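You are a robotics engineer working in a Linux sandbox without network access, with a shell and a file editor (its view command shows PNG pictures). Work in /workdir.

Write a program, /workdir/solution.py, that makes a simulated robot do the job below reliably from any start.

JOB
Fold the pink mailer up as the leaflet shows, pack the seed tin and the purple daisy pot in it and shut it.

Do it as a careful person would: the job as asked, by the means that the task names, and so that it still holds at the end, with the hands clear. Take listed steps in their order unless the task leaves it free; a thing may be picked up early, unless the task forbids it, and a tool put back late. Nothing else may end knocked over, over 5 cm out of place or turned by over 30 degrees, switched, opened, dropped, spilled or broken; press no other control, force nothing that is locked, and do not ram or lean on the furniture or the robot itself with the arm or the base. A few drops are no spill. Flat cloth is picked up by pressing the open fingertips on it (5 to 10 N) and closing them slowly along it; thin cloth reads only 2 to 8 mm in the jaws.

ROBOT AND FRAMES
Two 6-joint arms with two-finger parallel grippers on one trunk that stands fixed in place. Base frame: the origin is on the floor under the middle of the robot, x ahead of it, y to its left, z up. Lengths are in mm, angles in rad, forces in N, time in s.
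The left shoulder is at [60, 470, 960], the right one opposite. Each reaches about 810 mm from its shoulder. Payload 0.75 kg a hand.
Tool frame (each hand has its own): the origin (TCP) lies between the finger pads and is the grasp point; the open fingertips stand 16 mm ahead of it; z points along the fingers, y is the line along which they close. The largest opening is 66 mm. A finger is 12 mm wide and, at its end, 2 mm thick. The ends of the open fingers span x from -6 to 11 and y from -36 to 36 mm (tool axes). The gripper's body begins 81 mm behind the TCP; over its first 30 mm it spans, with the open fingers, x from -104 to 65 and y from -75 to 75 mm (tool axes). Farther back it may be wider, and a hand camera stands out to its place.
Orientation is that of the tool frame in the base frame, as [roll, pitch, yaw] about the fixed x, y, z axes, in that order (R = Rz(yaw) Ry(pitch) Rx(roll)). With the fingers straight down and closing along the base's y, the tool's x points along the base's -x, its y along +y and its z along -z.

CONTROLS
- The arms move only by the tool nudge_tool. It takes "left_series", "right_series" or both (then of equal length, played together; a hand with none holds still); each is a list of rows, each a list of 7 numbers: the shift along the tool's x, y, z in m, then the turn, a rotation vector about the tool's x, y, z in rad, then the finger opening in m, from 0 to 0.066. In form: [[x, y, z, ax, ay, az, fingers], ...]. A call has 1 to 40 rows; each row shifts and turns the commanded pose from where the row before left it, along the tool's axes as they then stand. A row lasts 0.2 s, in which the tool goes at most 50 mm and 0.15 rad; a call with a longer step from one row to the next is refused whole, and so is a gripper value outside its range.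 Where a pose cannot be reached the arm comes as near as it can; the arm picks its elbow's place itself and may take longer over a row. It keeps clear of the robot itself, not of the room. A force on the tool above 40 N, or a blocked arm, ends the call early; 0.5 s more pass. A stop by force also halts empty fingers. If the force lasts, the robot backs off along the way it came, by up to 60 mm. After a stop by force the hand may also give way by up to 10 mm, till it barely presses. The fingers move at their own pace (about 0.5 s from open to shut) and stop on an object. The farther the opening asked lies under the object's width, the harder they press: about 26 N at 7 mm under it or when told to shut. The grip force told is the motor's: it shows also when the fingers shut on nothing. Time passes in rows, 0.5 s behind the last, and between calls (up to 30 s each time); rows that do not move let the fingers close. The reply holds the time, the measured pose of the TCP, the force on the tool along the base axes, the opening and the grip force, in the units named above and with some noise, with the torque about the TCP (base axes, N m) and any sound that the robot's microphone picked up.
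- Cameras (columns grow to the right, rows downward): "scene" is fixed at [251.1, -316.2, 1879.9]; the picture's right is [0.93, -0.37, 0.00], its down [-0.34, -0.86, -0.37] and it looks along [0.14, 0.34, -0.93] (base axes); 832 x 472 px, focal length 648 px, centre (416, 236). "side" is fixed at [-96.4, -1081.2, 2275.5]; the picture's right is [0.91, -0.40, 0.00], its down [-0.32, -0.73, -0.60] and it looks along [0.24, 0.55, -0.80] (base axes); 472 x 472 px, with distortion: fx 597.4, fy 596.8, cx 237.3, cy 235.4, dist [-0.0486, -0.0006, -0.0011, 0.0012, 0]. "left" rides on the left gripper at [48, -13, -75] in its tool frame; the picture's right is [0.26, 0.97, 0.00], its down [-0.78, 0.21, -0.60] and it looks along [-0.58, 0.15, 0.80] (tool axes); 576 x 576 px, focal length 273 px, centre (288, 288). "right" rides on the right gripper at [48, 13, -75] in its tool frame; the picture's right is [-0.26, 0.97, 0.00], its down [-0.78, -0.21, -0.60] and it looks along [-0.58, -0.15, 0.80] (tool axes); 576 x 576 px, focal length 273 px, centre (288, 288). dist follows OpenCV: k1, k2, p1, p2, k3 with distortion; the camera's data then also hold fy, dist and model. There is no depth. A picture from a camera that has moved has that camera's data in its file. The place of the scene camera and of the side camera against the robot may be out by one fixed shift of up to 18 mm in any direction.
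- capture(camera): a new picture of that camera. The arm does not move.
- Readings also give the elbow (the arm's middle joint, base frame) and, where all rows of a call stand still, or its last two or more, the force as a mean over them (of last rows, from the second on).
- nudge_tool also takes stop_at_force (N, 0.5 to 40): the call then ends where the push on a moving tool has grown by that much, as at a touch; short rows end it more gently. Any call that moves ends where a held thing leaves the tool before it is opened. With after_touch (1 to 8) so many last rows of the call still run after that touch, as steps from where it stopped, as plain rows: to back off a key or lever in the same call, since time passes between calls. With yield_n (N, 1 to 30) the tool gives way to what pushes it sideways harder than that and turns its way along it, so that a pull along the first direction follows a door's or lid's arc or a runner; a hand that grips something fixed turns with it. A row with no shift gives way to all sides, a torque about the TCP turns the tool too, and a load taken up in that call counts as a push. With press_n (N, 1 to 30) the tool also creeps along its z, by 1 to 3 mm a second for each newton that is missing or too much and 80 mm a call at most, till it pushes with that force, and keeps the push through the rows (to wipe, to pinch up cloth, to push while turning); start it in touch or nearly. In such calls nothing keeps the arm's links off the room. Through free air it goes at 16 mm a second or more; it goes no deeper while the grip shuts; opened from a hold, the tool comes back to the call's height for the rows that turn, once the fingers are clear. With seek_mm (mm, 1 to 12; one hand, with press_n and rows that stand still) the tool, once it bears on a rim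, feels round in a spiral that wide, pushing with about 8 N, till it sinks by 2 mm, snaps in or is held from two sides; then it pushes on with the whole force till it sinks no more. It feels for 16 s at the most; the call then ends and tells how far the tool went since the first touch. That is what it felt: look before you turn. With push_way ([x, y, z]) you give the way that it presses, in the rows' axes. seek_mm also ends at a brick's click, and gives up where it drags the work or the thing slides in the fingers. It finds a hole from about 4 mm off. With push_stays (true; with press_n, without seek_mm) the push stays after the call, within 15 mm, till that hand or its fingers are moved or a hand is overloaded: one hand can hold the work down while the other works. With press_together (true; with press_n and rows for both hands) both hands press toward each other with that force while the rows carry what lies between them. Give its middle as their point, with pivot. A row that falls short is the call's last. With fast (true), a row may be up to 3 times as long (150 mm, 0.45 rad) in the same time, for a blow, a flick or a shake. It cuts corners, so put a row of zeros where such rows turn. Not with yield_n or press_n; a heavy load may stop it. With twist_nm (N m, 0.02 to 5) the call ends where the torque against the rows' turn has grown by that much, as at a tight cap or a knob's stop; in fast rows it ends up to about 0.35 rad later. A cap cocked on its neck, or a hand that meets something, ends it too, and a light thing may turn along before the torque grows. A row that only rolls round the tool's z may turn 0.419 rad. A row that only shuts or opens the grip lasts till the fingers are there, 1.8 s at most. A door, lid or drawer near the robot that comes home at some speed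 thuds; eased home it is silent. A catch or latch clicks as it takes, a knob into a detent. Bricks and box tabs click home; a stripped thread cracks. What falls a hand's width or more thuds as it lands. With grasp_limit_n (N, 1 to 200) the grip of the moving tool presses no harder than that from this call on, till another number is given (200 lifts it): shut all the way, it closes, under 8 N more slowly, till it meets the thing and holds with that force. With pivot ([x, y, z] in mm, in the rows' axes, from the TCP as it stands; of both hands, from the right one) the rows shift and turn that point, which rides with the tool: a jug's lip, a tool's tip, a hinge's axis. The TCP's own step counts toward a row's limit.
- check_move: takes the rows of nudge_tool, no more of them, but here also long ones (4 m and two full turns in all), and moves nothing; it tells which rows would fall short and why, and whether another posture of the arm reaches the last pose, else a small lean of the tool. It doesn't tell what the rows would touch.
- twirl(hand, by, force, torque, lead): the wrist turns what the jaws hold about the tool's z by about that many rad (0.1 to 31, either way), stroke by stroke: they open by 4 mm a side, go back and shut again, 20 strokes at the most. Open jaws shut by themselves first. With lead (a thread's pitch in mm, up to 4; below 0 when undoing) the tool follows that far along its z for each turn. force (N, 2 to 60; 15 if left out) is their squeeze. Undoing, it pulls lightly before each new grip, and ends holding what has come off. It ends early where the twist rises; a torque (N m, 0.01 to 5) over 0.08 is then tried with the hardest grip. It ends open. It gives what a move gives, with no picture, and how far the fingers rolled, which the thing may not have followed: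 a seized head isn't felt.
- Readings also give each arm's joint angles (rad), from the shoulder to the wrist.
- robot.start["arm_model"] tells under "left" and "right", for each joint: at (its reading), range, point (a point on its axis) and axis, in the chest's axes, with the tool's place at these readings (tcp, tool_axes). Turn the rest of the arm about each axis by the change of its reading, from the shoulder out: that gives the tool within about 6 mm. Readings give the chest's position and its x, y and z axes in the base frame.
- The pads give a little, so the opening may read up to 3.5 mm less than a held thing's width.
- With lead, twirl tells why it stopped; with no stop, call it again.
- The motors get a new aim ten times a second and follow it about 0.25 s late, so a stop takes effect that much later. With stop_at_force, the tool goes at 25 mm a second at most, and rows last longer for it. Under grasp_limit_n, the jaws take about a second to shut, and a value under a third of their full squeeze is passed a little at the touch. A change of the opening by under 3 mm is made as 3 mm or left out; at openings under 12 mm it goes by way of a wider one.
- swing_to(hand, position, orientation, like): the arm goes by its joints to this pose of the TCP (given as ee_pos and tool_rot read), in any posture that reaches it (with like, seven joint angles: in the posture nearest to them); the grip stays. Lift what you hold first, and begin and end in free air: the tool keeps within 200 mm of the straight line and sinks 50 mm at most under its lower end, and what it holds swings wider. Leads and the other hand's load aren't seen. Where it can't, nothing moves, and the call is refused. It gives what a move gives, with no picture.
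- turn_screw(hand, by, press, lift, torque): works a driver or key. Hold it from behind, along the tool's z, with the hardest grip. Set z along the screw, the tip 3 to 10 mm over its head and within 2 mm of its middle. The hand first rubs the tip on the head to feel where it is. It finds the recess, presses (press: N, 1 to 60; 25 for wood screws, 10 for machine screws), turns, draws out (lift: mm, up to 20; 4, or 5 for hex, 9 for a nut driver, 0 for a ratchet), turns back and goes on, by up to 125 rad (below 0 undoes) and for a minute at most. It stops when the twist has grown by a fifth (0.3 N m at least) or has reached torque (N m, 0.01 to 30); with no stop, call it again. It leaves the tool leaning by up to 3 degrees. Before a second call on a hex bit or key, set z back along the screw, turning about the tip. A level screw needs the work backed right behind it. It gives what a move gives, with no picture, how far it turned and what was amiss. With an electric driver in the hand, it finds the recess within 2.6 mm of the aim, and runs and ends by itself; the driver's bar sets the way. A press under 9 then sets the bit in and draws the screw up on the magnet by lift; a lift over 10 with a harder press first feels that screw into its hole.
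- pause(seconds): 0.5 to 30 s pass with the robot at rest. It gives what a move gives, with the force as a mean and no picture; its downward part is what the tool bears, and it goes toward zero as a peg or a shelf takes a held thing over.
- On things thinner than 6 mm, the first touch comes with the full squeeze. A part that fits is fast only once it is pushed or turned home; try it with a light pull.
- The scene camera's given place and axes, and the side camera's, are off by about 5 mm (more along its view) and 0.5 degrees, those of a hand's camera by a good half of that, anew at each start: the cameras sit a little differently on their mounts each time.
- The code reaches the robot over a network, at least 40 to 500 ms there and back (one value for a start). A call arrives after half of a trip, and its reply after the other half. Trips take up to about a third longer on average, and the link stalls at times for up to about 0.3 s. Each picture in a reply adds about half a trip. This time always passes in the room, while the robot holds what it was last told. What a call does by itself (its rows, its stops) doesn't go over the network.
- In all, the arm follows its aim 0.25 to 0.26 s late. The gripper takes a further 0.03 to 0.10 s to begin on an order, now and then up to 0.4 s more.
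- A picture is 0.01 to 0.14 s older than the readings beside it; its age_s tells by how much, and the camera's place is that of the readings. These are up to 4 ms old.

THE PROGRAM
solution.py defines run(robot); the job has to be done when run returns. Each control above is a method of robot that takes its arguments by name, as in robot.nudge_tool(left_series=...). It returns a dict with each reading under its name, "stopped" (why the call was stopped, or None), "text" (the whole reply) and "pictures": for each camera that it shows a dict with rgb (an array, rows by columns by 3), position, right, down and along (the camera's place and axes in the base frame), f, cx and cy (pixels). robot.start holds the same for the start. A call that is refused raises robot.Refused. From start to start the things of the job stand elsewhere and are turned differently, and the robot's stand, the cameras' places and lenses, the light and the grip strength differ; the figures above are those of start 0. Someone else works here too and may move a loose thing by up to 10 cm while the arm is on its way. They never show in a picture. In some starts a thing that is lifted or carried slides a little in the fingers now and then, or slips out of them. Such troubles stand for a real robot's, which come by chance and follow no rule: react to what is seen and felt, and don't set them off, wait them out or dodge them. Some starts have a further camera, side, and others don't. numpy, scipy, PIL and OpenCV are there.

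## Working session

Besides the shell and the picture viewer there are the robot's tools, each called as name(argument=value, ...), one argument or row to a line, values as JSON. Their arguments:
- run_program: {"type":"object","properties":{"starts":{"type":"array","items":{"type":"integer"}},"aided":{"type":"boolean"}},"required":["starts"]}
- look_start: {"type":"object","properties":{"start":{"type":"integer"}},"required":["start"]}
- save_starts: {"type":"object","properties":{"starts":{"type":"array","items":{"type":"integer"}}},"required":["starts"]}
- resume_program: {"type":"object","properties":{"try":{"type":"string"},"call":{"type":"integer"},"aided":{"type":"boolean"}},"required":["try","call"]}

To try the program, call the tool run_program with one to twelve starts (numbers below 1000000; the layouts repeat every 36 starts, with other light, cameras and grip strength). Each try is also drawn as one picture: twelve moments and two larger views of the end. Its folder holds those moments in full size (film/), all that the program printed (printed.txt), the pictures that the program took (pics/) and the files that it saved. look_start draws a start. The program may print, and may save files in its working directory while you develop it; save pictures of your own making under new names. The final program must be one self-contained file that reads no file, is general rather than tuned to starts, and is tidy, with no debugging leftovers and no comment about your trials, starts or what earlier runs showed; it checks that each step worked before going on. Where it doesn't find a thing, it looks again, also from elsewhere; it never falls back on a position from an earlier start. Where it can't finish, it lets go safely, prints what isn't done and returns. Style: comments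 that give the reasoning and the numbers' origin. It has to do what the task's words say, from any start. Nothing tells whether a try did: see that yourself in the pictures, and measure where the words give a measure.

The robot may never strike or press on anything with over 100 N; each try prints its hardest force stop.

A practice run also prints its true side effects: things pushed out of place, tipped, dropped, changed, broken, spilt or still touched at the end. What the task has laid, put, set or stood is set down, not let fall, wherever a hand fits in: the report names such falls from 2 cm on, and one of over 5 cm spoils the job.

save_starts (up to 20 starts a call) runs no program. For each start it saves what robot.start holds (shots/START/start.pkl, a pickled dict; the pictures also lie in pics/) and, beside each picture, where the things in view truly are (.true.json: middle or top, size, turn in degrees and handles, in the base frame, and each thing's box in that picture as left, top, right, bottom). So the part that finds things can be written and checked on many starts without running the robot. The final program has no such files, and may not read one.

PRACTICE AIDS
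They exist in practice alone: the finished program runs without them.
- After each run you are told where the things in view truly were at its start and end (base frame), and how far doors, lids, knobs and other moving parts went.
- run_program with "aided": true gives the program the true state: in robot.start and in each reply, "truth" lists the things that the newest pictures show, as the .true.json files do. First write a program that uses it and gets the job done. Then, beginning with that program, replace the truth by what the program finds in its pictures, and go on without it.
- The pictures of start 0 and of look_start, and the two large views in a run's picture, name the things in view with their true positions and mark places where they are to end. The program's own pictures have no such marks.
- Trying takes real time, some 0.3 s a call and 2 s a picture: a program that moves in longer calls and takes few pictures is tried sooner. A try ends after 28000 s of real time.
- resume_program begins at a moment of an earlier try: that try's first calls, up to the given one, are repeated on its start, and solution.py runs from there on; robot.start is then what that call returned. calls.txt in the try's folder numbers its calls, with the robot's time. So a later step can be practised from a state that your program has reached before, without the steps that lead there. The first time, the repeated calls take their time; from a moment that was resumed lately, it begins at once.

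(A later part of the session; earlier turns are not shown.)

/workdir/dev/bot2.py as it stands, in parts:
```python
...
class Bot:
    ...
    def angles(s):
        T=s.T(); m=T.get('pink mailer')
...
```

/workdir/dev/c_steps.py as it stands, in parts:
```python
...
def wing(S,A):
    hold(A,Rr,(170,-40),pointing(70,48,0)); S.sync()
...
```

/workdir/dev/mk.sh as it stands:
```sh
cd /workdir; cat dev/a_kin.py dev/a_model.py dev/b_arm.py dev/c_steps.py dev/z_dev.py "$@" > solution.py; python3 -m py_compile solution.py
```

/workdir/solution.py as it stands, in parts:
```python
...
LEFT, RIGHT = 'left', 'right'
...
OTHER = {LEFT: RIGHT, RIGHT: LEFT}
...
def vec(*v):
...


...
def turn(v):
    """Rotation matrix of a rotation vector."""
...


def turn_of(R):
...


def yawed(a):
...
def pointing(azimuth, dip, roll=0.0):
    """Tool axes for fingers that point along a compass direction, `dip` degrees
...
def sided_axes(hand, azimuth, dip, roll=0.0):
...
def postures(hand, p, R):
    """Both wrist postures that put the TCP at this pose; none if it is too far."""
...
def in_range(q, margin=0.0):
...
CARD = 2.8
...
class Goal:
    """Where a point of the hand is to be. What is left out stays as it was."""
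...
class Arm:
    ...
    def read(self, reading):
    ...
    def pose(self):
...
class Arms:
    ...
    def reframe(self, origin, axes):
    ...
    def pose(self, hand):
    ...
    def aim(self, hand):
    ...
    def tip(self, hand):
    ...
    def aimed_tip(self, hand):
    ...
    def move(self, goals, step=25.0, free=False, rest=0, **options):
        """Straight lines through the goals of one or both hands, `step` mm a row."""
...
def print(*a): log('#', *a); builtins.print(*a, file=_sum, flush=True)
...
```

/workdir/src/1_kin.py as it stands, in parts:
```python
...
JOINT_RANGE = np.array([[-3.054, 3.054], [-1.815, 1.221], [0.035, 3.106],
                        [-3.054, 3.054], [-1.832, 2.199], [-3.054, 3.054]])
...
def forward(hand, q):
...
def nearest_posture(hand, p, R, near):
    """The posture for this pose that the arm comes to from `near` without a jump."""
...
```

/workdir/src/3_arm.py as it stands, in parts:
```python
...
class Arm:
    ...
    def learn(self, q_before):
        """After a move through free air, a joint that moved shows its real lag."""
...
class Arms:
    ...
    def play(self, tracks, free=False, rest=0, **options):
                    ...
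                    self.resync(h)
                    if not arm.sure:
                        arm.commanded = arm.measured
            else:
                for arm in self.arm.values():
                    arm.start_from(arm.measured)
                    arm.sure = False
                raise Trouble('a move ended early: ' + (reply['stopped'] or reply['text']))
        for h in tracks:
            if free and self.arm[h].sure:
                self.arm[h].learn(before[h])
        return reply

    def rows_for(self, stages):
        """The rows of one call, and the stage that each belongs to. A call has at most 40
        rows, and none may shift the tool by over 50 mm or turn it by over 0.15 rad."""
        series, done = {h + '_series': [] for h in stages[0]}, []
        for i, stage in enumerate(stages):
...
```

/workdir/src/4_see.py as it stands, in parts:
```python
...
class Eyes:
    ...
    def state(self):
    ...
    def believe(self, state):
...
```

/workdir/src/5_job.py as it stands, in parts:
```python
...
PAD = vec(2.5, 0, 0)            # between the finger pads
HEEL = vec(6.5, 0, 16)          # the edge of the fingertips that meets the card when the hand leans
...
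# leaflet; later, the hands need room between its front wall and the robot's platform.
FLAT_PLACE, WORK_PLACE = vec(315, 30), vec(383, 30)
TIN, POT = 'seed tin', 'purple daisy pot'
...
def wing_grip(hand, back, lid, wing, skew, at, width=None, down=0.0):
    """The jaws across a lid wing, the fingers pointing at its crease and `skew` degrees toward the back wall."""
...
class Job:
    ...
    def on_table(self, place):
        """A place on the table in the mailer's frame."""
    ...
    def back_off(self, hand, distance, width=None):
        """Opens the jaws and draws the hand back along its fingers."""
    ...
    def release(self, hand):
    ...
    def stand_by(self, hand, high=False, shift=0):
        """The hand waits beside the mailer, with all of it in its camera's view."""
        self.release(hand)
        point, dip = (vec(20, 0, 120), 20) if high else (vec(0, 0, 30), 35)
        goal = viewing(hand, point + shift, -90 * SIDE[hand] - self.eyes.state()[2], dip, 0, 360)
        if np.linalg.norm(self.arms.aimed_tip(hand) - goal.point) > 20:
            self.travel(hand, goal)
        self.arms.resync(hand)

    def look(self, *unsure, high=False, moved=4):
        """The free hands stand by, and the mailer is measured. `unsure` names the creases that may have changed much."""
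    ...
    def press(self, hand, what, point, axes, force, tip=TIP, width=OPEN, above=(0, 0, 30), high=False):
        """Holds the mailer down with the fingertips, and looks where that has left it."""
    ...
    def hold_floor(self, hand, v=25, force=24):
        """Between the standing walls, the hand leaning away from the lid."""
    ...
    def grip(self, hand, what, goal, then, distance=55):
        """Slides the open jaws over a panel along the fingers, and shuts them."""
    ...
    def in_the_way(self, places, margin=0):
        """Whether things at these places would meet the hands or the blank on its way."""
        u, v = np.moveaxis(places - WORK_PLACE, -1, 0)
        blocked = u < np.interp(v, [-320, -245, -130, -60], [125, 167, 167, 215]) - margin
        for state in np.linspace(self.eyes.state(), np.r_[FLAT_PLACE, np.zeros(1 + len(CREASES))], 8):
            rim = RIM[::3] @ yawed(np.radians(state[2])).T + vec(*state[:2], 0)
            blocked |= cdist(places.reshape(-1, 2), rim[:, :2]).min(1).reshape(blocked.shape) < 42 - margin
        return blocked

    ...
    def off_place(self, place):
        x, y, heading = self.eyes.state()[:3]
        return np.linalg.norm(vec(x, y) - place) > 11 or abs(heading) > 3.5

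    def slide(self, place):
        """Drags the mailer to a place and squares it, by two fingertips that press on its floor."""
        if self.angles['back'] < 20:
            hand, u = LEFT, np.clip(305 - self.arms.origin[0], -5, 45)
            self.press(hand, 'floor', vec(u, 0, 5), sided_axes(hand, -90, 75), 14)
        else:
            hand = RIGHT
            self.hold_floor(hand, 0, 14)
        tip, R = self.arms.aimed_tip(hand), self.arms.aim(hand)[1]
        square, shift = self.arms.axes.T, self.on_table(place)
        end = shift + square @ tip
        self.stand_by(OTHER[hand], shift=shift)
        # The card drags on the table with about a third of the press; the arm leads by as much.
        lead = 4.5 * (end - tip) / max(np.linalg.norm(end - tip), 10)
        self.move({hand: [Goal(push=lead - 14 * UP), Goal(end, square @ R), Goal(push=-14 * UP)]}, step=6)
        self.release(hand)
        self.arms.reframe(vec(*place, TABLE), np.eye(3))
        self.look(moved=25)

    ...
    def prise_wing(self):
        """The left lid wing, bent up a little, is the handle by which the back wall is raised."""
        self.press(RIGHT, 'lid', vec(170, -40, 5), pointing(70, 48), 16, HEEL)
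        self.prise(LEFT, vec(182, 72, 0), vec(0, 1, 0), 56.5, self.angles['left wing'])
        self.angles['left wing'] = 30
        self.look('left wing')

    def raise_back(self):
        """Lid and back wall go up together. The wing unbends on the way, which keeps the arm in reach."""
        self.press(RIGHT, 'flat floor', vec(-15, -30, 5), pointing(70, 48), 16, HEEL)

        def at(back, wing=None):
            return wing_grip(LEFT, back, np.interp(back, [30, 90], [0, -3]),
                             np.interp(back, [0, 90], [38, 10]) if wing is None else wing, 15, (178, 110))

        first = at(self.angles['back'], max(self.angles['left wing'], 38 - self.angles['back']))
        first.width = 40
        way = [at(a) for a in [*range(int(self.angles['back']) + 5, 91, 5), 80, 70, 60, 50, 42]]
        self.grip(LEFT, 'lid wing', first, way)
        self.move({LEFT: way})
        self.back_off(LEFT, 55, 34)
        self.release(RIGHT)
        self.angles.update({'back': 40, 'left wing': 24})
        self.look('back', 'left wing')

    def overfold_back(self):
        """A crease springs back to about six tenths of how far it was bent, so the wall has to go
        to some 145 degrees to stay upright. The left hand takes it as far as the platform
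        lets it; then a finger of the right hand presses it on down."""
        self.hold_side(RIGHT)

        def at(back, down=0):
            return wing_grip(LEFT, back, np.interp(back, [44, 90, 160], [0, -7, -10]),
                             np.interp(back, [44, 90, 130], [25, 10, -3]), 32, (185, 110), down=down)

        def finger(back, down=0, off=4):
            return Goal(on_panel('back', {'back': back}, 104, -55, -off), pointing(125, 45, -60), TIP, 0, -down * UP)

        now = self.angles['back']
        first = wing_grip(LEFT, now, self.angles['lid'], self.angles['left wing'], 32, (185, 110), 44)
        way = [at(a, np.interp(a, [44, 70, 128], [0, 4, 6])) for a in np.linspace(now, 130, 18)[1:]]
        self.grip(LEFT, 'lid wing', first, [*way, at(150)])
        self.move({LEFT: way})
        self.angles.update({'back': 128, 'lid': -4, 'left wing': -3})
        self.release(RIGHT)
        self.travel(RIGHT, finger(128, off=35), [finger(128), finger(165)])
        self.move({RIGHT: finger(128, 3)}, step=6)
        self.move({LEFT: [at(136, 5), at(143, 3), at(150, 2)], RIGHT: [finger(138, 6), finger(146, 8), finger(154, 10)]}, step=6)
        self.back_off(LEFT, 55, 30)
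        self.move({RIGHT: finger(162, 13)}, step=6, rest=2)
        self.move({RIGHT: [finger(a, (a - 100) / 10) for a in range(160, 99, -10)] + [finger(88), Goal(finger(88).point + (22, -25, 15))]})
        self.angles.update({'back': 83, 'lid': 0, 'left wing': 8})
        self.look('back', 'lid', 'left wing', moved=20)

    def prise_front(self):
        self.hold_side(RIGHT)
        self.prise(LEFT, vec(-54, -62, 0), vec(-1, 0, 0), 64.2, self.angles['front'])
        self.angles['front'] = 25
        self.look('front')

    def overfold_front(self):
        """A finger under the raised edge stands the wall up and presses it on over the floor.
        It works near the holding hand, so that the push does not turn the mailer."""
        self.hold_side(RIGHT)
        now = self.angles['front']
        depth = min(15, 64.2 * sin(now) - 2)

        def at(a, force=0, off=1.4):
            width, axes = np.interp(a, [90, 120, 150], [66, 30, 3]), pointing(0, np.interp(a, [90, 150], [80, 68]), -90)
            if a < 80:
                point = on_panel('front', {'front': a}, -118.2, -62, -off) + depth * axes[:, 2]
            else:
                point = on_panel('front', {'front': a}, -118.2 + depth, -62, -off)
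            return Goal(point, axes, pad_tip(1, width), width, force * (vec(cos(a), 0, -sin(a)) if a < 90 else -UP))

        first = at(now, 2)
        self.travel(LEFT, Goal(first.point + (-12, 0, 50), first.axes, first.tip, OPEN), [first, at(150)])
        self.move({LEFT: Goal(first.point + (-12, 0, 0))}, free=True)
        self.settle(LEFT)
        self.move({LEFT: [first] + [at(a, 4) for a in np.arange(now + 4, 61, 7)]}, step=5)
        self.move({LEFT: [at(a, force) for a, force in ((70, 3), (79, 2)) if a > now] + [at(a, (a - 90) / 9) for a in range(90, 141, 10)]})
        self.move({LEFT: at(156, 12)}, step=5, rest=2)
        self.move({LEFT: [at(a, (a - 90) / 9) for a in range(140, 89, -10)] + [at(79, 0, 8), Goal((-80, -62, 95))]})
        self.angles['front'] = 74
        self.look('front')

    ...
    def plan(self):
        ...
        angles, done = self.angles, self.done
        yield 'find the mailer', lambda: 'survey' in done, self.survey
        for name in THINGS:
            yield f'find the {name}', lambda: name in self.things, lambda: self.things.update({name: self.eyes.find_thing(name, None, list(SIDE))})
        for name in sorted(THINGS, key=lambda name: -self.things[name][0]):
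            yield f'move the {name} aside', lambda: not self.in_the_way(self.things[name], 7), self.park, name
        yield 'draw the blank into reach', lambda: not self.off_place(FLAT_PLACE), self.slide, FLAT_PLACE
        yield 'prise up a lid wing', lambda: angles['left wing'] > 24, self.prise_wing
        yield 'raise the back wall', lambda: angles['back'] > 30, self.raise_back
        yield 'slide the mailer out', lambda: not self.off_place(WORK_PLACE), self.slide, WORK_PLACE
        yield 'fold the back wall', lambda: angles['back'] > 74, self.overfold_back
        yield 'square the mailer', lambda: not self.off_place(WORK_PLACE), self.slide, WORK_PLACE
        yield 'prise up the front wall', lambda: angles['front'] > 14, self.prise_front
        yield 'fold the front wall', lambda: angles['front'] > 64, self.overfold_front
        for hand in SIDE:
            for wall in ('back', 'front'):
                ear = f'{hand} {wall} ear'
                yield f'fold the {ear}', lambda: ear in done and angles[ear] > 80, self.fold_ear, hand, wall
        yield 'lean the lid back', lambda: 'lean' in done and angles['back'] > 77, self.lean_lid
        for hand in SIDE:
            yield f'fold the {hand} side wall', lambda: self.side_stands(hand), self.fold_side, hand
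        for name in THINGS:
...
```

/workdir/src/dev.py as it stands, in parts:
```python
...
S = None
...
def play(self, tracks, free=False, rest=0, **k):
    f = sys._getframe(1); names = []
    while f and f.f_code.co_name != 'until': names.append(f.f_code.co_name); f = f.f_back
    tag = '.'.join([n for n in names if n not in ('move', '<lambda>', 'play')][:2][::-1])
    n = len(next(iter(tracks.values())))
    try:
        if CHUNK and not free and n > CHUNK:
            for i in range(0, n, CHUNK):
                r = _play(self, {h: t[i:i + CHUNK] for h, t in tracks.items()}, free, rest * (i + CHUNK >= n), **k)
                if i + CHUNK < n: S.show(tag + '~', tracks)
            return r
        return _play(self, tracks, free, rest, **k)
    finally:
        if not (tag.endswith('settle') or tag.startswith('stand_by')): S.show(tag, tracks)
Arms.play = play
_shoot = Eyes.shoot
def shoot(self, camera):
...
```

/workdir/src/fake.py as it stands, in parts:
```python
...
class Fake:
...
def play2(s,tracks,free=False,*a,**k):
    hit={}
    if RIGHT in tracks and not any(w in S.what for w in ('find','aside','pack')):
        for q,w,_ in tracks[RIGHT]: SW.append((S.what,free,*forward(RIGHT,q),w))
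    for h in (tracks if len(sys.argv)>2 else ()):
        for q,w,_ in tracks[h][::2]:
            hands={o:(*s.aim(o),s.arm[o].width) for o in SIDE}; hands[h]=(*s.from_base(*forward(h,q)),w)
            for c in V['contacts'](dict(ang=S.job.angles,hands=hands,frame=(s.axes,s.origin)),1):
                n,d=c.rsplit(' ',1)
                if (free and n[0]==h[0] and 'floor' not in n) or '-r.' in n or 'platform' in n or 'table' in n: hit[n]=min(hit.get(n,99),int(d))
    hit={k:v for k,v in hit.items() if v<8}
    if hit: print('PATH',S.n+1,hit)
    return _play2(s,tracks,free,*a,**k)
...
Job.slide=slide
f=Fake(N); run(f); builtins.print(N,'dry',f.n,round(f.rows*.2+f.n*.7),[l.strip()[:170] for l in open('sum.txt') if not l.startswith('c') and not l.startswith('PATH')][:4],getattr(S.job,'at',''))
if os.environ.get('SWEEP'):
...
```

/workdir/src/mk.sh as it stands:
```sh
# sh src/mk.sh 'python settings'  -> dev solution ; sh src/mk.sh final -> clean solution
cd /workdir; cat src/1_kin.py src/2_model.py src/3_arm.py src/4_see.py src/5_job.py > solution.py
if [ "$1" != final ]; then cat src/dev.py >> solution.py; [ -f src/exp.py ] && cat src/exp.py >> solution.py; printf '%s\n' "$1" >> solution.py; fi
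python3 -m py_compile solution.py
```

```bash
cd /workdir; python3 - <<'E'
s=open('src/5_job.py').read()
a=s.index("            self.press(hand, 'floor', vec(u, 0, 5)"); b=s.index("        self.release(hand)\n        self.arms.reframe(vec(*place")
s=s[:a]+"""            self.press(hand, 'floor', vec(u, 0, 5), sided_axes(hand, -90, 75), 20)
        else:
            hand = RIGHT
            self.hold_floor(hand, 0, 20)
        square, shift = self.arms.axes.T, self.on_table(place)
        end, level = shift + square @ self.arms.aimed_tip(hand), square @ self.arms.aim(hand)[1]
        self.stand_by(OTHER[hand], shift=shift)
        # The soft joints trail under the drag, so what is still missing is added to the aim.
        point, axes = end, level
        for _ in range(4):
            self.move({hand: Goal(point, axes)}, step=6)
            short, twist = (end - self.arms.tip(hand)) * (1, 1, 0), turn_of(level @ self.arms.pose(hand)[1].T)[2]
            if np.linalg.norm(short) < 3 and abs(twist) < 0.015:
                break
            point, axes = point + 0.9 * short, yawed(twist) @ axes
        self.move({hand: Goal(end, level)}, step=6)
"""+s[b:]
s=s.replace("range(int(self.angles['back']) + 5, 91, 5), 80,","range(int(self.angles['back']) + 5, 98, 4), 90, 80,")
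a=s.index("    def prise_front(self):"); b=s.index("    def overfold_front(self):")
s=s[:a]+s[b:]
s=s.replace("""    def overfold_back(self):
""","""    def bend_front(self):
        \"\"\"No finger gets under the flat front wall. So it is held down while the rest of the
        mailer is swung up about its crease, by the lid wing.\"\"\"
        self.press(RIGHT, 'front wall', vec(-92, -30, 5), pointing(72, 55), 16, HEEL, width=22)
        now, crease = self.angles['back'], vec(-54, 0, CARD / 2)

        def at(a):
            goal, swing = wing_grip(LEFT, np.interp(a, [0, 30], [now, 46]), 0, 15, 25, (182, 110)), turn((0, -np.radians(a), 0))
            return Goal(crease + swing @ (goal.point - crease), swing @ goal.axes, PAD)

        way = [at(a) for a in (*range(8, 65, 8), *range(52, 0, -8), 0)]
        self.grip(LEFT, 'lid wing', wing_grip(LEFT, now, self.angles['lid'], self.angles['left wing'], 25, (182, 110), 44), way)
        self.move({LEFT: way[:10]})
        self.release(RIGHT)
        self.move({LEFT: way[10:]})
        self.back_off(LEFT, 55, 34)
        self.angles['front'] = 27
        self.look('front', 'back', 'left wing', moved=15)

    def overfold_back(self):
""")
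s=s.replace("""        yield 'fold the back wall',""","""        yield 'bend the front wall', lambda: angles['front'] > 16, self.bend_front
        yield 'fold the back wall',""")
s=s.replace("""        yield 'prise up the front wall', lambda: angles['front'] > 14, self.prise_front
""","")
s=s.replace("lambda: angles['back'] > 30, self.raise_back","lambda: angles['back'] > 26, self.raise_back")
open('src/5_job.py','w').write(s)
E
cat > tmp/bf.py <<'E'
exec(open('/workdir/solution.py').read().split('# ================= development')[0])
V={'__name__':'v'}; exec(open('/workdir/dev/viz.py').read(),V)
pp=V['panel_poses']; crease=vec(-54,0,1.4)
import sys
for az,dip,u,v,w in ((72,55,-92,-30,22),(65,55,-92,-30,22),(72,62,-92,-30,22),(80,60,-95,-40,10),(60,50,-88,-30,22)):
  print(az,dip,u,v,w)
  for a in (0,32,48,56,64):
    sw=turn((0,-np.radians(a),0))
    V['placed']=lambda st:{n:(sw@Q,crease+sw@(t-crease)) for n,(Q,t) in pp(st['ang']).items()}
    back=np.interp(a,[0,30],[34,46]); g=wing_grip(LEFT,back,0,15,25,(182,110)); Rl=sw@g.axes; pl=crease+sw@(g.point-crease)-Rl@PAD
    R=pointing(az,dip); st=dict(ang={'front':a,'back':back,'left wing':15},hands={LEFT:(pl,Rl,2),RIGHT:(vec(u,v,3)-R@HEEL,R,w)},frame=(np.eye(3),vec(383,30,740)))
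    print('  ',a,[c for c in V['contacts'](st,12) if 'l.' not in c[:2] and 'front ' not in c or 'platf' in c or 'l.' in c[:2] and '-r.' in c],[np.round(q,1) for q in postures(LEFT,pl+vec(383,30,740),Rl) if in_range(q)] if az==72 and dip==55 else '')
E
sh src/mk.sh 'STOP_AFTER="fold the front wall"'; python3 tmp/bf.py; python3 src/fake.py 21 p;  cat tmp/dry/sum.txt | tail -12
```

```text
72 55 -92 -30 22
   0 [] [array([ 0.3,  1. ,  1.1,  1.2,  1.3, -1. ]), array([ 0.3,  1. ,  1.1, -1.9, -1.3,  2.2])]
   32 [] [array([ 0.4,  0.4,  1.9,  1.5,  0.8, -1.9]), array([ 0.4,  0.4,  1.9, -1.6, -0.8,  1.2])]
   48 [] [array([ 0.5,  0.1,  2.2,  1.9,  0.7, -2.4]), array([ 0.5,  0.1,  2.2, -1.3, -0.7,  0.7])]
   56 [] [array([ 0.6,  0.1,  2.4,  2.1,  0.7, -2.7]), array([ 0.6,  0.1,  2.4, -1. , -0.7,  0.4])]
   64 ['r.rail-floor 10', 'r.rail-right outer 9', 'r.d405-lid 12'] [array([ 0.7,  0. ,  2.5,  2.4,  0.7, -3. ]), array([ 0.7,  0. ,  2.5, -0.7, -0.7,  0.1])]
65 55 -92 -30 22
   0 [] 
   32 [] 
   48 [] 
   56 [] 
   64 ['r.d405-lid 11'] 
72 62 -92 -30 22
   0 [] 
   32 [] 
   48 [] 
   56 [] 
   64 ['r.rail-floor 8', 'r.rail-back 9', 'r.rail-right outer 9', 'r.rail-right back ear 9', 'r.d405-lid 8'] 
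80 60 -95 -40 10
   0 [] 
   32 [] 
   48 [] 
   56 ['r.rail-right outer 11'] 
   64 ['r.rail-floor 7', 'r.rail-back 8', 'r.rail-right outer 5', 'r.rail-right back ear 8', 'r.body-right wing 10'] 
60 50 -88 -30 22
   0 [] 
   32 [] 
   48 [] 
   56 [] 
   64 ['r.d405-lid 12'] 
21 dry 106 320 ['JUMP right 69 [ 1.1  0.6  1.9  0.8  0.2 -0.9] [ 1.1  0.6  1.9  1.1  0.1 -1.2]'] [ 556. -192.] [ 611. -109.] 100
PATH 45 {'l.rail-r.d405': 3}
c46 prise up a lid wing [315  30   0] LW=30
PATH 53 {'l.fing+1-table': 1}
c60 raise the back wall [315  30   0] back=40 LW=24
PATH 63 {'r.d405-platform': 6}
PATH 64 {'r.d405-platform': 6}
c68 slide the mailer out [383  30   0]
JUMP right 69 [ 1.1  0.6  1.9  0.8  0.2 -0.9] [ 1.1  0.6  1.9  1.1  0.1 -1.2]
c81 bend the front wall [383  30   0] front=27
c98 fold the back wall [383  30   0] back=83 LW=8
c98 square the mailer [383  30   0]
c108 fold the front wall [383  30   0] front=74
```

```bash
cd /workdir; python3 - <<'E'
s=open('src/5_job.py').read()
s=s.replace("if self.angles['back'] < 20:\n            hand, u = LEFT, np.clip(305 - self.arms.origin[0], -5, 45)","if self.angles['back'] < 55:\n            hand, u = LEFT, np.clip(305 - self.arms.origin[0], -5, 45 if self.angles['back'] < 15 else 5)")
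s=s.replace("vec(170, -40, 5), pointing(70, 48), 16, HEEL)","vec(170, -52, 5), pointing(70, 46), 16, HEEL)")
s=s.replace("pointing(72, 55), 16, HEEL, width=22)","pointing(66, 54), 16, HEEL, 22, (-18, -42, 60))")
s=s.replace("""        way = [at(a) for a in (*range(8, 65, 8), *range(52, 0, -8), 0)]
""","""        way = [at(a) for a in (*range(7, 64, 7), 54, 44, 34, 24, 16, 8, 0)]
""")
s=s.replace("""        self.move({LEFT: way[:10]})
        self.release(RIGHT)
        self.move({LEFT: way[10:]})
""","""        self.move({LEFT: way[:-4]})
        self.release(RIGHT)
        self.move({LEFT: way[-4:]})
""")
open('src/5_job.py','w').write(s)
s=open('src/fake.py').read()
s=s.replace("f=Fake(N);","""if os.environ.get('OFF'):
    OFF=vec(*eval(os.environ['OFF'])); _sl=Job.slide
    def slide2(s,p):
        _sl(s,p); st=s.eyes.state(); st[:3]+=OFF; s.eyes.believe(st); s.done.add(tuple(p))
    Job.slide=slide2; Job.off_place=lambda s,p:tuple(p) not in s.done
f=Fake(N);""")
open('src/fake.py','w').write(s)
E
sh src/mk.sh ''; export OMP_NUM_THREADS=1 OPENBLAS_NUM_THREADS=1; t(){ for o in "$@"; do echo "$o $(OFF=$o D=$D python3 src/fake.py 21 | sed "s/'JUMP[^,]*]'//g" | cut -c1-170)"; done; }; (D=a t 15,0,0 25,0,0 35,0,0 0,20,0 0,40,0 0,0,6 0,0,12 > tmp/d0.txt & D=b t -15,0,0 0,-20,0 0,-40,0 0,-60,0 0,0,-6 0,0,-12 > tmp/d1.txt; wait); cat tmp/d0.txt tmp/d1.txt
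```

```text
15,0,0 21 dry 295 813 ['ALL DONE'] [ 556. -192.] [ 611. -109.] 100
25,0,0 21 dry 300 813 ['trying again to fold the back wall: no clear way for the right arm', 'ALL DONE'] [ 556. -192.] [ 611. -109.] 100
35,0,0 21 dry 305 864 ['trying again to fold the back wall: the right arm cannot reach [ 63.7 -64.5  63.1] [ 0.6  1.2  0.6  0.8  1.5 -2.8]', 'ALL DONE'] [ 556. -192.] [ 611. -10
0,20,0 21 dry 295 806 [, 'ALL DONE'] [ 556. -192.] [ 611. -109.] 100
0,40,0 21 dry 301 813 [, , 'trying again to fold the back wall: no clear way for the right arm', ] [ 556. -192.] [ 611. -109.] 100
0,0,6 21 dry 299 846 ['trying again to fold the back wall: the right arm cannot reach [ 85.7 -89.5  78.1] [ 0.6  1.2  0.5 -2.4 -1.6  0.3]', 'ALL DONE'] [ 556. -192.] [ 611. -10
0,0,12 21 dry 166 480 ['trying again to fold the back wall: the right arm cannot reach [450.  -21.7 814.2]', 'trying again to fold the right back ear: the right arm cannot reach
-15,0,0 21 dry 295 811 [, , , ] [ 556. -192.] [ 611. -109.] 100
0,-20,0 21 dry 296 811 [, , , ] [ 556. -192.] [ 611. -109.] 100
0,-40,0 21 dry 297 814 [, , , 'ALL DONE'] [ 556. -192.] [ 611. -109.] 100
0,-60,0 21 dry 116 325 [, 'trying again to fold the front wall: the left arm cannot reach [291.6 -89.5 825.5]', 'trying again to fold the front wall: the left arm cannot reach [2
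0,0,-6 21 dry 294 811 ['ALL DONE'] [ 556. -192.] [ 611. -109.] 100
0,0,-12 21 dry 64 186 ['trying again to raise the back wall: the left arm cannot reach [535.2 129.7 797.1]', 'trying again to raise the back wall: the left arm cannot reach [535.
```

```bash
cd /workdir; python3 - <<'E'
s=open('src/5_job.py').read()
s=s.replace("vec(315, 30), vec(383, 30)","vec(315, 30), vec(385, 20)")
s=s.replace("return np.linalg.norm(vec(x, y) - place) > 11 or abs(heading) > 3.5","return abs(x - place[0]) > 9 or abs(y - place[1]) > 18 or not -4.5 < heading < 3.5")
s=s.replace("[-320, -245, -130, -60], [125, 167, 167, 215]","[-310, -235, -120, -50], [125, 166, 166, 213]")
open('src/5_job.py','w').write(s)
s=open('src/fake.py').read()
s=s.replace("    hit={}\n    if RIGHT","    hit={}\n    for h,t in tracks.items():\n        Q=np.array([q for q,_,_ in t]); tr=sys._getframe(2).f_code.co_name=='travel'; Q=Q[-1:] if tr else Q; m=np.minimum(Q-JOINT_RANGE[:,0],JOINT_RANGE[:,1]-Q).min(0)\n        if os.environ.get('LIM') and (abs(Q[:,4]).min()<.3 or m.min()<.12): print('LIM',S.n+1,h,'q5 %.2f'%abs(Q[:,4]).min(),'j%d %.2f'%(m.argmin()+1,m.min()))\n    if RIGHT")
open('src/fake.py','w').write(s)
E
sh src/mk.sh ''; LIM=1 python3 src/fake.py 21 p >/dev/null; grep -v "^c" tmp/dry/sum.txt | cut -c1-100 | paste - - -;  grep "^c" tmp/dry/sum.txt | cut -d'[' -f1 | paste -s
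```

```text
LIM 8 left q5 0.01 j6 0.42	LIM 9 left q5 0.04 j6 0.42	LIM 15 right q5 0.01 j4 0.61
LIM 16 right q5 0.01 j4 0.61	LIM 49 right q5 0.14 j2 0.66	LIM 50 right q5 0.18 j6 0.43
LIM 51 right q5 0.19 j6 0.39	PATH 53 {'l.fing+1-table': 1}	LIM 58 right q5 0.14 j6 0.39
LIM 60 right q5 0.14 j2 0.66	LIM 69 right q5 0.06 j2 0.86	LIM 70 right q5 0.04 j2 0.62
JUMP right 69 [ 1.1  0.4  2.1  0.8  0.1 -0.9] [ 1.1  0.4  2.1  1.1  0.  -1.2]	JUMP right 69 [ 1.1  0.4  2.1  1.1  0.  -1.2] [ 1.1  0.5  2.   1.5  0.  -1.5]	LIM 71 right q5 0.04 j2 0.60
LIM 72 left q5 0.02 j2 0.45	LIM 76 right q5 0.04 j2 0.60	JUMP right 75 [ 1.1  0.6  2.   1.8  0.  -1.9] [ 1.1  0.5  2.   1.5  0.  -1.6]
JUMP right 75 [ 1.1  0.5  2.   1.5  0.  -1.6] [ 1.1  0.4  2.1  1.1  0.  -1.2]	JUMP right 75 [ 1.1  0.4  2.1  1.1  0.  -1.2] [ 1.1  0.4  2.1  0.8  0.1 -0.9]	LIM 81 right q5 0.06 j2 0.86
LIM 90 right q5 0.03 j2 0.25	LIM 97 left q5 0.05 j3 0.51	LIM 111 right q5 0.03 j2 0.45
LIM 126 left q5 0.01 j3 0.57	LIM 140 left q5 0.01 j2 0.57	PATH 141 {'l.fing-1-left front ear': -2}
LIM 155 right q5 0.05 j3 0.68	LIM 208 right q5 0.01 j6 0.41	LIM 242 right q5 0.35 j6 0.05
LIM 248 right q5 0.01 j2 0.80	LIM 252 left q5 0.02 j5 0.64	LIM 291 right q5 0.03 j2 0.63
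LIM 292 right q5 0.24 j2 0.61	LIM 293 right q5 0.18 j2 0.68	LIM 294 right q5 0.18 j2 0.68
ALL DONE		
c19 find the mailer 	c19 find the seed tin 	c19 find the purple daisy pot 	c19 move the purple daisy pot aside 	c28 move the seed tin aside 	c37 draw the blank into reach 	c46 prise up a lid wing 	c60 raise the back wall 	c68 slide the mailer out 	c81 bend the front wall 	c98 fold the back wall 	c98 square the mailer 	c108 fold the front wall 	c125 fold the left back ear 	c137 fold the left front ear 	c154 fold the right back ear 	c166 fold the right front ear 	c181 lean the lid back 	c198 fold the left side wall 	c224 fold the right side wall 	c237 pack the seed tin 	c247 pack the purple daisy pot 	c259 bend the tuck flap 	c272 fold the left lid wing 	c290 fold the right lid wing 	c297 shut the lid 
```

```bash
cd /workdir; python3 - <<'E'
s=open('src/fake.py').read()
s=s.replace("sys._getframe(2).f_code.co_name=='travel'","sys._getframe(1).f_code.co_name=='travel'").replace("print('LIM',S.n+1,h,","print('LIM',S.n+1,sys._getframe(2).f_code.co_name,h,")
open('src/fake.py','w').write(s)
E
LIM=1 python3 src/fake.py 21 >/dev/null; grep "^LIM" tmp/dry/sum.txt | cut -c5-100 | paste - - -
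```

```text
49 press right q5 0.14 j2 0.66	50 press right q5 0.18 j6 0.43	51 press right q5 0.19 j6 0.39
58 release right q5 0.14 j6 0.39	69 press right q5 0.06 j2 0.86	70 press right q5 0.04 j2 0.62
71 press right q5 0.04 j2 0.60	76 release right q5 0.04 j2 0.60	242 pack right q5 0.35 j6 0.05
292 shut_lid right q5 0.24 j2 0.61	293 shut_lid right q5 0.18 j2 0.68	294 shut_lid right q5 0.18 j2 0.68
```

```bash
cd /workdir; cat > tmp/bf.py <<'E'
exec(open('/workdir/solution.py').read().split('# ================= development')[0])
V={'__name__':'v'}; exec(open('/workdir/dev/viz.py').read(),V)
pp=V['panel_poses']; crease=vec(-54,0,1.4); pl0=V['placed']
def q5(p,R,o): return min(abs(postures(RIGHT,p+o+vec(0,0,z),R)[0][4]) for z in (0,40))
for az,dip in ((66,54),(66,40),(55,42),(45,50),(45,60),(35,55),(70,75),(90,70),(90,45)):
    u,v,w=-92,-30,22; out=[]
    for a in (0,56,63):
        sw=turn((0,-np.radians(a),0))
        V['placed']=lambda st:{n:(sw@Q,crease+sw@(t-crease)) for n,(Q,t) in pp(st['ang']).items()}
        back=np.interp(a,[0,30],[34,46]); g=wing_grip(LEFT,back,0,15,25,(182,110)); Rl=sw@g.axes; pl=crease+sw@(g.point-crease)-Rl@PAD
        R=pointing(az,dip); st=dict(ang={'front':a,'back':back,'left wing':15},hands={LEFT:(pl,Rl,2),RIGHT:(vec(u,v,3)-R@HEEL,R,w)},frame=(np.eye(3),vec(378,20,740)))
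        out.append([c for c in V['contacts'](st,10) if 'l.' not in c[:2] and 'front ' not in c or 'platf' in c or 'l.' in c[:2] and '-r.' in c])
    print(az,dip,'q5 %.2f'%q5(vec(u,v,3)-R@HEEL,R,vec(385,20,740)),out)
V['placed']=pl0
for az,dip,u in ((70,48,-15),(75,36,-15),(90,38,-28),(85,36,-22),(60,36,-10)):
    R=pointing(az,dip); p=vec(u,-30,3)-R@HEEL; g=wing_grip(LEFT,97,-3,10,15,(178,110))
    print(az,dip,'q5 %.2f'%q5(p,R,vec(315,30,740)),[c for c in V['contacts'](dict(ang={'back':97,'left wing':10},hands={LEFT:(g.point-g.axes@PAD,g.axes,2),RIGHT:(p,R,66)},frame=(np.eye(3),vec(308,30,740))),10) if c[0]=='r' or '-r.' in c])
E
python3 tmp/bf.py
```

```text
66 54 q5 0.05 [[], [], []]
66 40 q5 0.35 [['r.fing+1-table 10', 'r.fing-1-table 10'], ['r.fing+1-table 10', 'r.fing-1-table 10'], ['r.fing+1-table 10', 'r.fing-1-table 10']]
55 42 q5 0.31 [['r.rail-platform 10'], ['r.rail-platform 10'], ['r.rail-platform 10']]
45 50 q5 0.27 [['r.rail-platform 13'], ['r.rail-platform 13'], ['r.rail-platform 13']]
45 60 q5 0.28 [[], [], ['r.d405-back 3', 'r.d405-lid 3']]
35 55 q5 0.37 [[], [], ['r.d405-back 8', 'r.d405-lid 6']]
70 75 q5 0.60 [[], [], ['r.rail-floor 6', 'r.rail-back 5', 'r.body-lid 5', 'r.body-right wing 7', 'r.d405-back 8', 'r.d405-lid 3']]
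90 70 q5 0.54 [[], ['r.rail-floor 7', 'r.rail-right outer 9'], ['r.rail-floor 0', 'r.rail-back 2', 'r.rail-right outer 4', 'r.rail-right back ear 5', 'r.body-lid -1', 'r.body-right wing -1']]
90 45 q5 0.44 [[], ['r.rail-floor 4', 'r.rail-right outer -2'], ['r.fing-1-right outer 9', 'r.rail-floor -3', 'r.rail-back 7', 'r.rail-right outer -7', 'r.rail-right back ear 6']]
70 48 q5 0.13 ['r.tip+1-floor 0', 'r.tip+1-front 3', 'r.fing+1-floor 7', 'r.fing+1-front 7', 'r.tip-1-floor 0', 'r.fing-1-floor 7', 'r.fing-1-back 8', 'r.fing-1-lid 5', 'r.fing-1-right wing 6', 'r.rail-right back ear 7', 'r.rail-right wing -1']
75 36 q5 0.47 ['r.tip+1-floor 0', 'r.tip+1-front 2', 'r.fing+1-table 9', 'r.fing+1-floor 5', 'r.fing+1-front 5', 'r.tip-1-floor -0', 'r.fing-1-table 9', 'r.fing-1-floor 5', 'r.fing-1-back 9', 'r.fing-1-lid 6', 'r.fing-1-right back ear 10', 'r.fing-1-right wing 6', 'r.rail-right back ear 3', 'r.rail-right wing 1', 'r.cam-right outer 6', 'r.cam-right front ear 6']
90 38 q5 0.54 ['r.tip+1-floor 6', 'r.tip+1-front 0', 'r.fing+1-table 9', 'r.fing+1-floor 6', 'r.fing+1-front 6', 'r.tip-1-floor 0', 'r.fing-1-table 9', 'r.fing-1-floor 6', 'r.fing-1-lid 7', 'r.fing-1-right wing 7', 'r.rail-back 7', 'r.rail-lid 5', 'r.rail-right back ear -3', 'r.rail-right wing -6', 'r.cam-right outer 9', 'r.cam-right front ear 9']
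85 36 q5 0.54 ['r.tip+1-floor -0', 'r.tip+1-front 0', 'r.fing+1-table 9', 'r.fing+1-floor 5', 'r.fing+1-front 5', 'r.tip-1-floor 0', 'r.fing-1-table 9', 'r.fing-1-floor 5', 'r.fing-1-back 8', 'r.fing-1-lid 6', 'r.fing-1-right back ear 9', 'r.fing-1-right wing 6', 'r.rail-right back ear -3', 'r.rail-right wing -5', 'r.cam-right outer 6', 'r.cam-right front ear 6']
60 36 q5 0.44 ['r.tip+1-floor 0', 'r.tip+1-front 4', 'r.fing+1-table 9', 'r.fing+1-floor 5', 'r.fing+1-front 5', 'r.tip-1-floor -0', 'r.fing-1-table 9', 'r.fing-1-floor 5', 'r.cam-right outer 6', 'r.cam-right front ear 6']
```

```bash
cd /workdir; python3 - <<'E'
s=open('src/5_job.py').read()
s=s.replace("pointing(66, 54), 16, HEEL, 22, (-18, -42, 60))","pointing(66, 41), 16, HEEL, 22, (-22, -50, 55))")
s=s.replace("vec(-15, -30, 5), pointing(70, 48), 16, HEEL)","vec(-10, -30, 5), pointing(60, 38), 16, HEEL)")
open('src/5_job.py','w').write(s)
s=open('src/3_arm.py').read()
s=s.replace("""        for h in tracks:
            if free and self.arm[h].sure:
                self.arm[h].learn(before[h])
        return reply
""","""        for h in tracks:
            arm = self.arm[h]
            if abs(arm.aim[3] - arm.offset[3] - arm.q[3]) > 0.6:
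                # Passing its straight posture, the wrist has come out the other way round.
                arm.aim = nearest_posture(h, *forward(h, arm.aim), arm.q + arm.offset)
            elif free and arm.sure:
                arm.learn(before[h])
        return reply
""")
open('src/3_arm.py','w').write(s)
s=open('src/dev.py').read()
s=s.replace("""    finally:
        if not (tag.endswith""","""    finally:
        for h in tracks:
            if abs(tracks[h][-1][0] - self.arm[h].offset - self.arm[h].q).max() > .15: print('   BRANCH', S.n, tag, tracks[h][-1][0] - self.arm[h].offset, self.arm[h].q)
        if not (tag.endswith""")
open('src/dev.py','w').write(s)
E
sh src/mk.sh 'CHUNK=4'; python3 src/fake.py 7 p; grep -v "^c" tmp/dry/sum.txt | cut -c1-150
```

```text
7 dry 472 938 ['ALL DONE'] [ 556. -260.] [ 637. -179.] 115
PATH 65 {'l.fing+1-table': 1}
PATH 214 {'l.fing-1-left front ear': -2}
ALL DONE
```

run_program(
  starts=[21,7,16],
  aided=true,
)

```text
start 21: the program ran to its end; ended at 1007 s after 561 calls; force stops 3, the hardest at 40 N; side effects: gift box front is still touched; gift box left side is still touched; picture: runs/063_start21/film.png
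truly, at the start (base frame, mm): pink mailer middle [344.0, 71.0, 741.0], turned -89.0 degrees; seed tin middle [460.0, -129.0, 749.0], turned 55.0 degrees; pink mailer inside top [348.0, 71.0, 743.0], turned -89.0 degrees; purple daisy pot middle [611.0, -109.0, 758.0], turned -142.0 degrees; pink mailer left back ear middle [427.0, 176.0, 741.0], turned to 0.0 degrees (shut 90.0, open 0.0); pink mailer left outer wall middle [342.0, 187.0, 741.0], turned to -0.0 degrees (shut 90.0, open 0.0); pink mailer left wall top middle [341.0, 223.0, 741.0], turned to 0.0 degrees (shut 90.0, open 0.0); pink mailer back wall middle [430.0, 73.0, 741.0], turned to -0.0 degrees (shut 90.0, open 0.0); pink mailer left inner wall middle [341.0, 258.0, 741.0], turned to 0.0 degrees (shut 90.0, open 0.0); pink mailer left front ear middle [257.0, 174.0, 741.0], turned to -0.0 degrees (shut 90.0, open 0.0); pink mailer left lid wing middle [514.0, 170.0, 741.0], turned to 0.0 degrees (shut 90.0, open 0.0); pink mailer front wall middle [258.0, 70.0, 741.0], turned to -0.0 degrees (shut 90.0, open 0.0); pink mailer lid middle [515.0, 74.0, 741.0], turned to -0.0 degrees (shut 90.0, open 0.0); pink mailer right back ear middle [430.0, -31.0, 741.0], turned to 0.0 degrees (shut 90.0, open 0.0); pink mailer right outer wall middle [345.0, -45.0, 741.0], turned to -0.0 degrees (shut 90.0, open 0.0); pink mailer right lid wing middle [517.0, -22.0, 741.0], turned to 0.0 degrees (shut 90.0, open 0.0)
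truly, at the end (base frame, mm): pink mailer middle [394.0, 21.0, 741.0], turned -100.0 degrees; seed tin middle [555.0, -206.0, 749.0], turned 53.0 degrees; pink mailer inside top [398.0, 21.0, 743.0], turned -100.0 degrees; purple daisy pot middle [611.0, -109.0, 758.0], turned -142.0 degrees; pink mailer left wall top middle [407.0, 100.0, 809.0], turned to 43.5 degrees (shut 90.0, open 0.0); pink mailer left inner wall middle [402.0, 68.0, 801.0], turned to 64.0 degrees (shut 90.0, open 0.0); pink mailer front wall middle [340.0, 30.0, 774.0], turned to 89.6 degrees (shut 90.0, open 0.0); pink mailer right front ear middle [351.0, -48.0, 773.0], turned to 101.2 degrees (shut 90.0, open 0.0); pink mailer left outer wall middle [408.0, 103.0, 774.0], turned to 90.6 degrees (shut 90.0, open 0.0); pink mailer left back ear middle [444.0, 92.0, 777.0], turned to 94.4 degrees (shut 90.0, open 0.0); pink mailer left front ear middle [376.0, 100.0, 773.0], turned to 102.8 degrees (shut 90.0, open 0.0); pink mailer left lid wing middle [492.0, 102.0, 855.0], turned to -0.3 degrees (shut 90.0, open 0.0); pink mailer back wall middle [454.0, 11.0, 773.0], turned to 78.0 degrees (shut 90.0, open 0.0); pink mailer right back ear middle [418.0, -59.0, 777.0], turned to 101.0 degrees (shut 90.0, open 0.0); pink mailer lid middle [476.0, 7.0, 855.0], turned to -5.6 degrees (shut 90.0, open 0.0); pink mailer right outer wall middle [374.0, -93.0, 742.0], turned to 0.0 degrees (shut 90.0, open 0.0)
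truly, parts that move: pink mailer left back ear turns from 90 (shut) to 0 (open) degrees: 0 at the start, -18.5 to 172 on the way, 94.4 at the end; pink mailer left outer wall turns from 90 (shut) to 0 (open) degrees: -0 at the start, -0 to 90.9 on the way, 90.6 at the end; pink mailer left wall top turns from 90 (shut) to 0 (open) degrees: 0 at the start, 0 to 78.3 on the way, 43.5 at the end; pink mailer back wall turns from 90 (shut) to 0 (open) degrees: -0 at the start, -0 to 147.3 on the way, 78 at the end; pink mailer left inner wall turns from 90 (shut) to 0 (open) degrees: 0 at the start, 0 to 110.7 on the way, 64 at the end; pink mailer left front ear turns from 90 (shut) to 0 (open) degrees: -0 at the start, -10.8 to 172 on the way, 102.8 at the end; pink mailer left lid wing turns from 90 (shut) to 0 (open) degrees: 0 at the start, -14 to 71.1 on the way, -0.3 at the end; pink mailer front wall turns from 90 (shut) to 0 (open) degrees: -0 at the start, -0 to 143.1 on the way, 89.6 at the end

start 7: the program ran to its end; ended at 215 s after 136 calls; force stops 0; side effects: none; picture: runs/063_start7/film.png
truly, at the start (base frame, mm): pink mailer middle [384.0, 85.0, 741.0], turned -68.0 degrees; seed tin middle [313.0, -127.0, 749.0], turned -131.0 degrees; pink mailer inside top [387.0, 87.0, 743.0], turned -68.0 degrees; purple daisy pot middle [637.0, -179.0, 758.0], turned -119.0 degrees; pink mailer right front ear middle [343.0, -43.0, 741.0], turned to -0.0 degrees (shut 90.0, open 0.0); pink mailer front wall middle [304.0, 53.0, 741.0], turned to 0.0 degrees (shut 90.0, open 0.0); pink mailer left outer wall middle [341.0, 193.0, 741.0], turned to -0.0 degrees (shut 90.0, open 0.0); pink mailer left front ear middle [266.0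, 150.0, 741.0], turned to -0.0 degrees (shut 90.0, open 0.0); pink mailer right inner wall middle [453.0, -88.0, 741.0], turned to 0.0 degrees (shut 90.0, open 0.0); pink mailer right wall top middle [440.0, -56.0, 741.0], turned to 0.0 degrees (shut 90.0, open 0.0); pink mailer left wall top middle [327.0, 226.0, 741.0], turned to 0.0 degrees (shut 90.0, open 0.0); pink mailer right outer wall middle [427.0, -22.0, 741.0], turned to -0.0 degrees (shut 90.0, open 0.0); pink mailer back wall middle [464.0, 117.0, 741.0], turned to -0.0 degrees (shut 90.0, open 0.0); pink mailer left back ear middle [424.0, 213.0, 741.0], turned to 0.0 degrees (shut 90.0, open 0.0); pink mailer left inner wall middle [314.0, 259.0, 741.0], turned to 0.0 degrees (shut 90.0, open 0.0); pink mailer right back ear middle [501.0, 20.0, 741.0], turned to 0.0 degrees (shut 90.0, open 0.0)
truly, at the end (base frame, mm): pink mailer middle [317.0, 28.0, 742.0], turned -80.0 degrees; seed tin middle [560.0, -257.0, 749.0], turned -176.0 degrees; pink mailer inside top [321.0, 29.0, 743.0], turned -80.0 degrees; purple daisy pot middle [637.0, -179.0, 758.0], turned -119.0 degrees; pink mailer right inner wall middle [349.0, -156.0, 742.0], turned to 0.0 degrees (shut 90.0, open 0.0); pink mailer left inner wall middle [285.0, 213.0, 742.0], turned to 0.0 degrees (shut 90.0, open 0.0); pink mailer right wall top middle [343.0, -122.0, 742.0], turned to 0.0 degrees (shut 90.0, open 0.0); pink mailer left wall top middle [291.0, 178.0, 742.0], turned to -0.0 degrees (shut 90.0, open 0.0); pink mailer right outer wall middle [337.0, -86.0, 742.0], turned to 0.0 degrees (shut 90.0, open 0.0); pink mailer left outer wall middle [297.0, 142.0, 742.0], turned to 0.0 degrees (shut 90.0, open 0.0); pink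 mailer left back ear middle [383.0, 145.0, 742.0], turned to 0.0 degrees (shut 90.0, open 0.0); pink mailer right front ear middle [251.0, -89.0, 742.0], turned to 0.0 degrees (shut 90.0, open 0.0); pink mailer right back ear middle [418.0, -60.0, 742.0], turned to 0.0 degrees (shut 90.0, open 0.0); pink mailer left lid wing middle [469.0, 152.0, 742.0], turned to 0.0 degrees (shut 90.0, open 0.0); pink mailer left front ear middle [215.0, 116.0, 742.0], turned to 0.0 degrees (shut 90.0, open 0.0); pink mailer back wall middle [402.0, 43.0, 742.0], turned to -0.0 degrees (shut 90.0, open 0.0)
truly, parts that move: pink mailer right front ear turns from 90 (shut) to 0 (open) degrees: -0 at the start, -0 to -0 on the way, 0 at the end; pink mailer front wall turns from 90 (shut) to 0 (open) degrees: 0 at the start, 0 to 0.1 on the way, 0 at the end; pink mailer left outer wall turns from 90 (shut) to 0 (open) degrees: -0 at the start, -0 to -0 on the way, 0 at the end; pink mailer left front ear turns from 90 (shut) to 0 (open) degrees: -0 at the start, -0 to -0 on the way, 0 at the end; pink mailer right inner wall turns from 90 (shut) to 0 (open) degrees: 0 at the start, 0 to 0 on the way, 0 at the end; pink mailer right wall top turns from 90 (shut) to 0 (open) degrees: 0 at the start, 0 to 0 on the way, 0 at the end; pink mailer left wall top turns from 90 (shut) to 0 (open) degrees: 0 at the start, 0 to 0 on the way, -0 at the end; pink mailer right outer wall turns from 90 (shut) to 0 (open) degrees: -0 at the start, -0 to 0.1 on the way, 0 at the end

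start 16: the program ran to its end; ended at 959 s after 641 calls; force stops 4, the hardest at 42 N; side effects: gift box front is still touched; gift box left roll is still touched; gift box left inner is still touched; picture: runs/063_start16/film.png
truly, at the start (base frame, mm): pink mailer middle [243.0, 57.0, 741.0], turned -102.0 degrees; seed tin middle [280.0, -279.0, 749.0], turned 53.0 degrees; pink mailer inside top [247.0, 56.0, 743.0], turned -102.0 degrees; purple daisy pot middle [309.0, -193.0, 758.0], turned 173.0 degrees; pink mailer back wall middle [328.0, 39.0, 741.0], turned to -0.0 degrees (shut 90.0, open 0.0); pink mailer left back ear middle [347.0, 141.0, 741.0], turned to 0.0 degrees (shut 90.0, open 0.0); pink mailer lid middle [411.0, 22.0, 741.0], turned to -0.0 degrees (shut 90.0, open 0.0); pink mailer left lid wing middle [430.0, 116.0, 741.0], turned to 0.0 degrees (shut 90.0, open 0.0); pink mailer right back ear middle [305.0, -62.0, 741.0], turned to 0.0 degrees (shut 90.0, open 0.0); pink mailer left outer wall middle [267.0, 170.0, 741.0], turned to -0.0 degrees (shut 90.0, open 0.0); pink mailer right lid wing middle [392.0, -72.0, 741.0], turned to 0.0 degrees (shut 90.0, open 0.0); pink mailer tuck flap middle [490.0, 6.0, 741.0], turned to -0.0 degrees (shut 90.0, open 0.0); pink mailer left wall top middle [274.0, 206.0, 741.0], turned to 0.0 degrees (shut 90.0, open 0.0); pink mailer right outer wall middle [220.0, -57.0, 741.0], turned to -0.0 degrees (shut 90.0, open 0.0); pink mailer right inner wall middle [205.0, -126.0, 741.0], turned to 0.0 degrees (shut 90.0, open 0.0); pink mailer left inner wall middle [281.0, 240.0, 741.0], turned to 0.0 degrees (shut 90.0, open 0.0)
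truly, at the end (base frame, mm): pink mailer middle [377.0, 0.0, 741.0], turned -95.0 degrees; seed tin middle [552.0, -262.0, 749.0], turned 109.0 degrees; pink mailer inside top [381.0, -1.0, 743.0], turned -95.0 degrees; purple daisy pot middle [642.0, -284.0, 758.0], turned -129.0 degrees; pink mailer left wall top middle [384.0, 75.0, 807.0], turned to 74.0 degrees (shut 90.0, open 0.0); pink mailer left inner wall middle [381.0, 40.0, 806.0], turned to 15.4 degrees (shut 90.0, open 0.0); pink mailer front wall middle [320.0, 5.0, 773.0], turned to 83.7 degrees (shut 90.0, open 0.0); pink mailer right front ear middle [337.0, -77.0, 775.0], turned to 90.1 degrees (shut 90.0, open 0.0); pink mailer left outer wall middle [384.0, 80.0, 774.0], turned to 93.9 degrees (shut 90.0, open 0.0); pink mailer left back ear middle [422.0, 67.0, 777.0], turned to 112.0 degrees (shut 90.0, open 0.0); pink mailer left front ear middle [340.0, 64.0, 774.0], turned to 141.1 degrees (shut 90.0, open 0.0); pink mailer left lid wing middle [473.0, 88.0, 854.0], turned to 0.5 degrees (shut 90.0, open 0.0); pink mailer back wall middle [438.0, -5.0, 773.0], turned to 78.0 degrees (shut 90.0, open 0.0); pink mailer right outer wall middle [368.0, -116.0, 742.0], turned to 0.0 degrees (shut 90.0, open 0.0); pink mailer right back ear middle [408.0, -81.0, 777.0], turned to 93.8 degrees (shut 90.0, open 0.0); pink mailer lid middle [465.0, -8.0, 853.0], turned to -10.7 degrees (shut 90.0, open 0.0)
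truly, parts that move: pink mailer back wall turns from 90 (shut) to 0 (open) degrees: -0 at the start, -0 to 150.2 on the way, 78 at the end; pink mailer left back ear turns from 90 (shut) to 0 (open) degrees: 0 at the start, -22.8 to 172 on the way, 112 at the end; pink mailer lid turns from 90 (shut) to 0 (open) degrees: -0 at the start, -28.7 to 2 on the way, -10.7 at the end; pink mailer left lid wing turns from 90 (shut) to 0 (open) degrees: 0 at the start, -13.5 to 75.3 on the way, 0.5 at the end; pink mailer right back ear turns from 90 (shut) to 0 (open) degrees: 0 at the start, -31.9 to 172 on the way, 93.8 at the end; pink mailer left outer wall turns from 90 (shut) to 0 (open) degrees: -0 at the start, -0.1 to 94.2 on the way, 93.9 at the end; pink mailer right lid wing turns from 90 (shut) to 0 (open) degrees: 0 at the start, 0 to 0.1 on the way, 0.1 at the end; pink mailer tuck flap turns from 90 (shut) to 0 (open) degrees: -0 at the start, -0 to -0 on the way, 0 at the end
```

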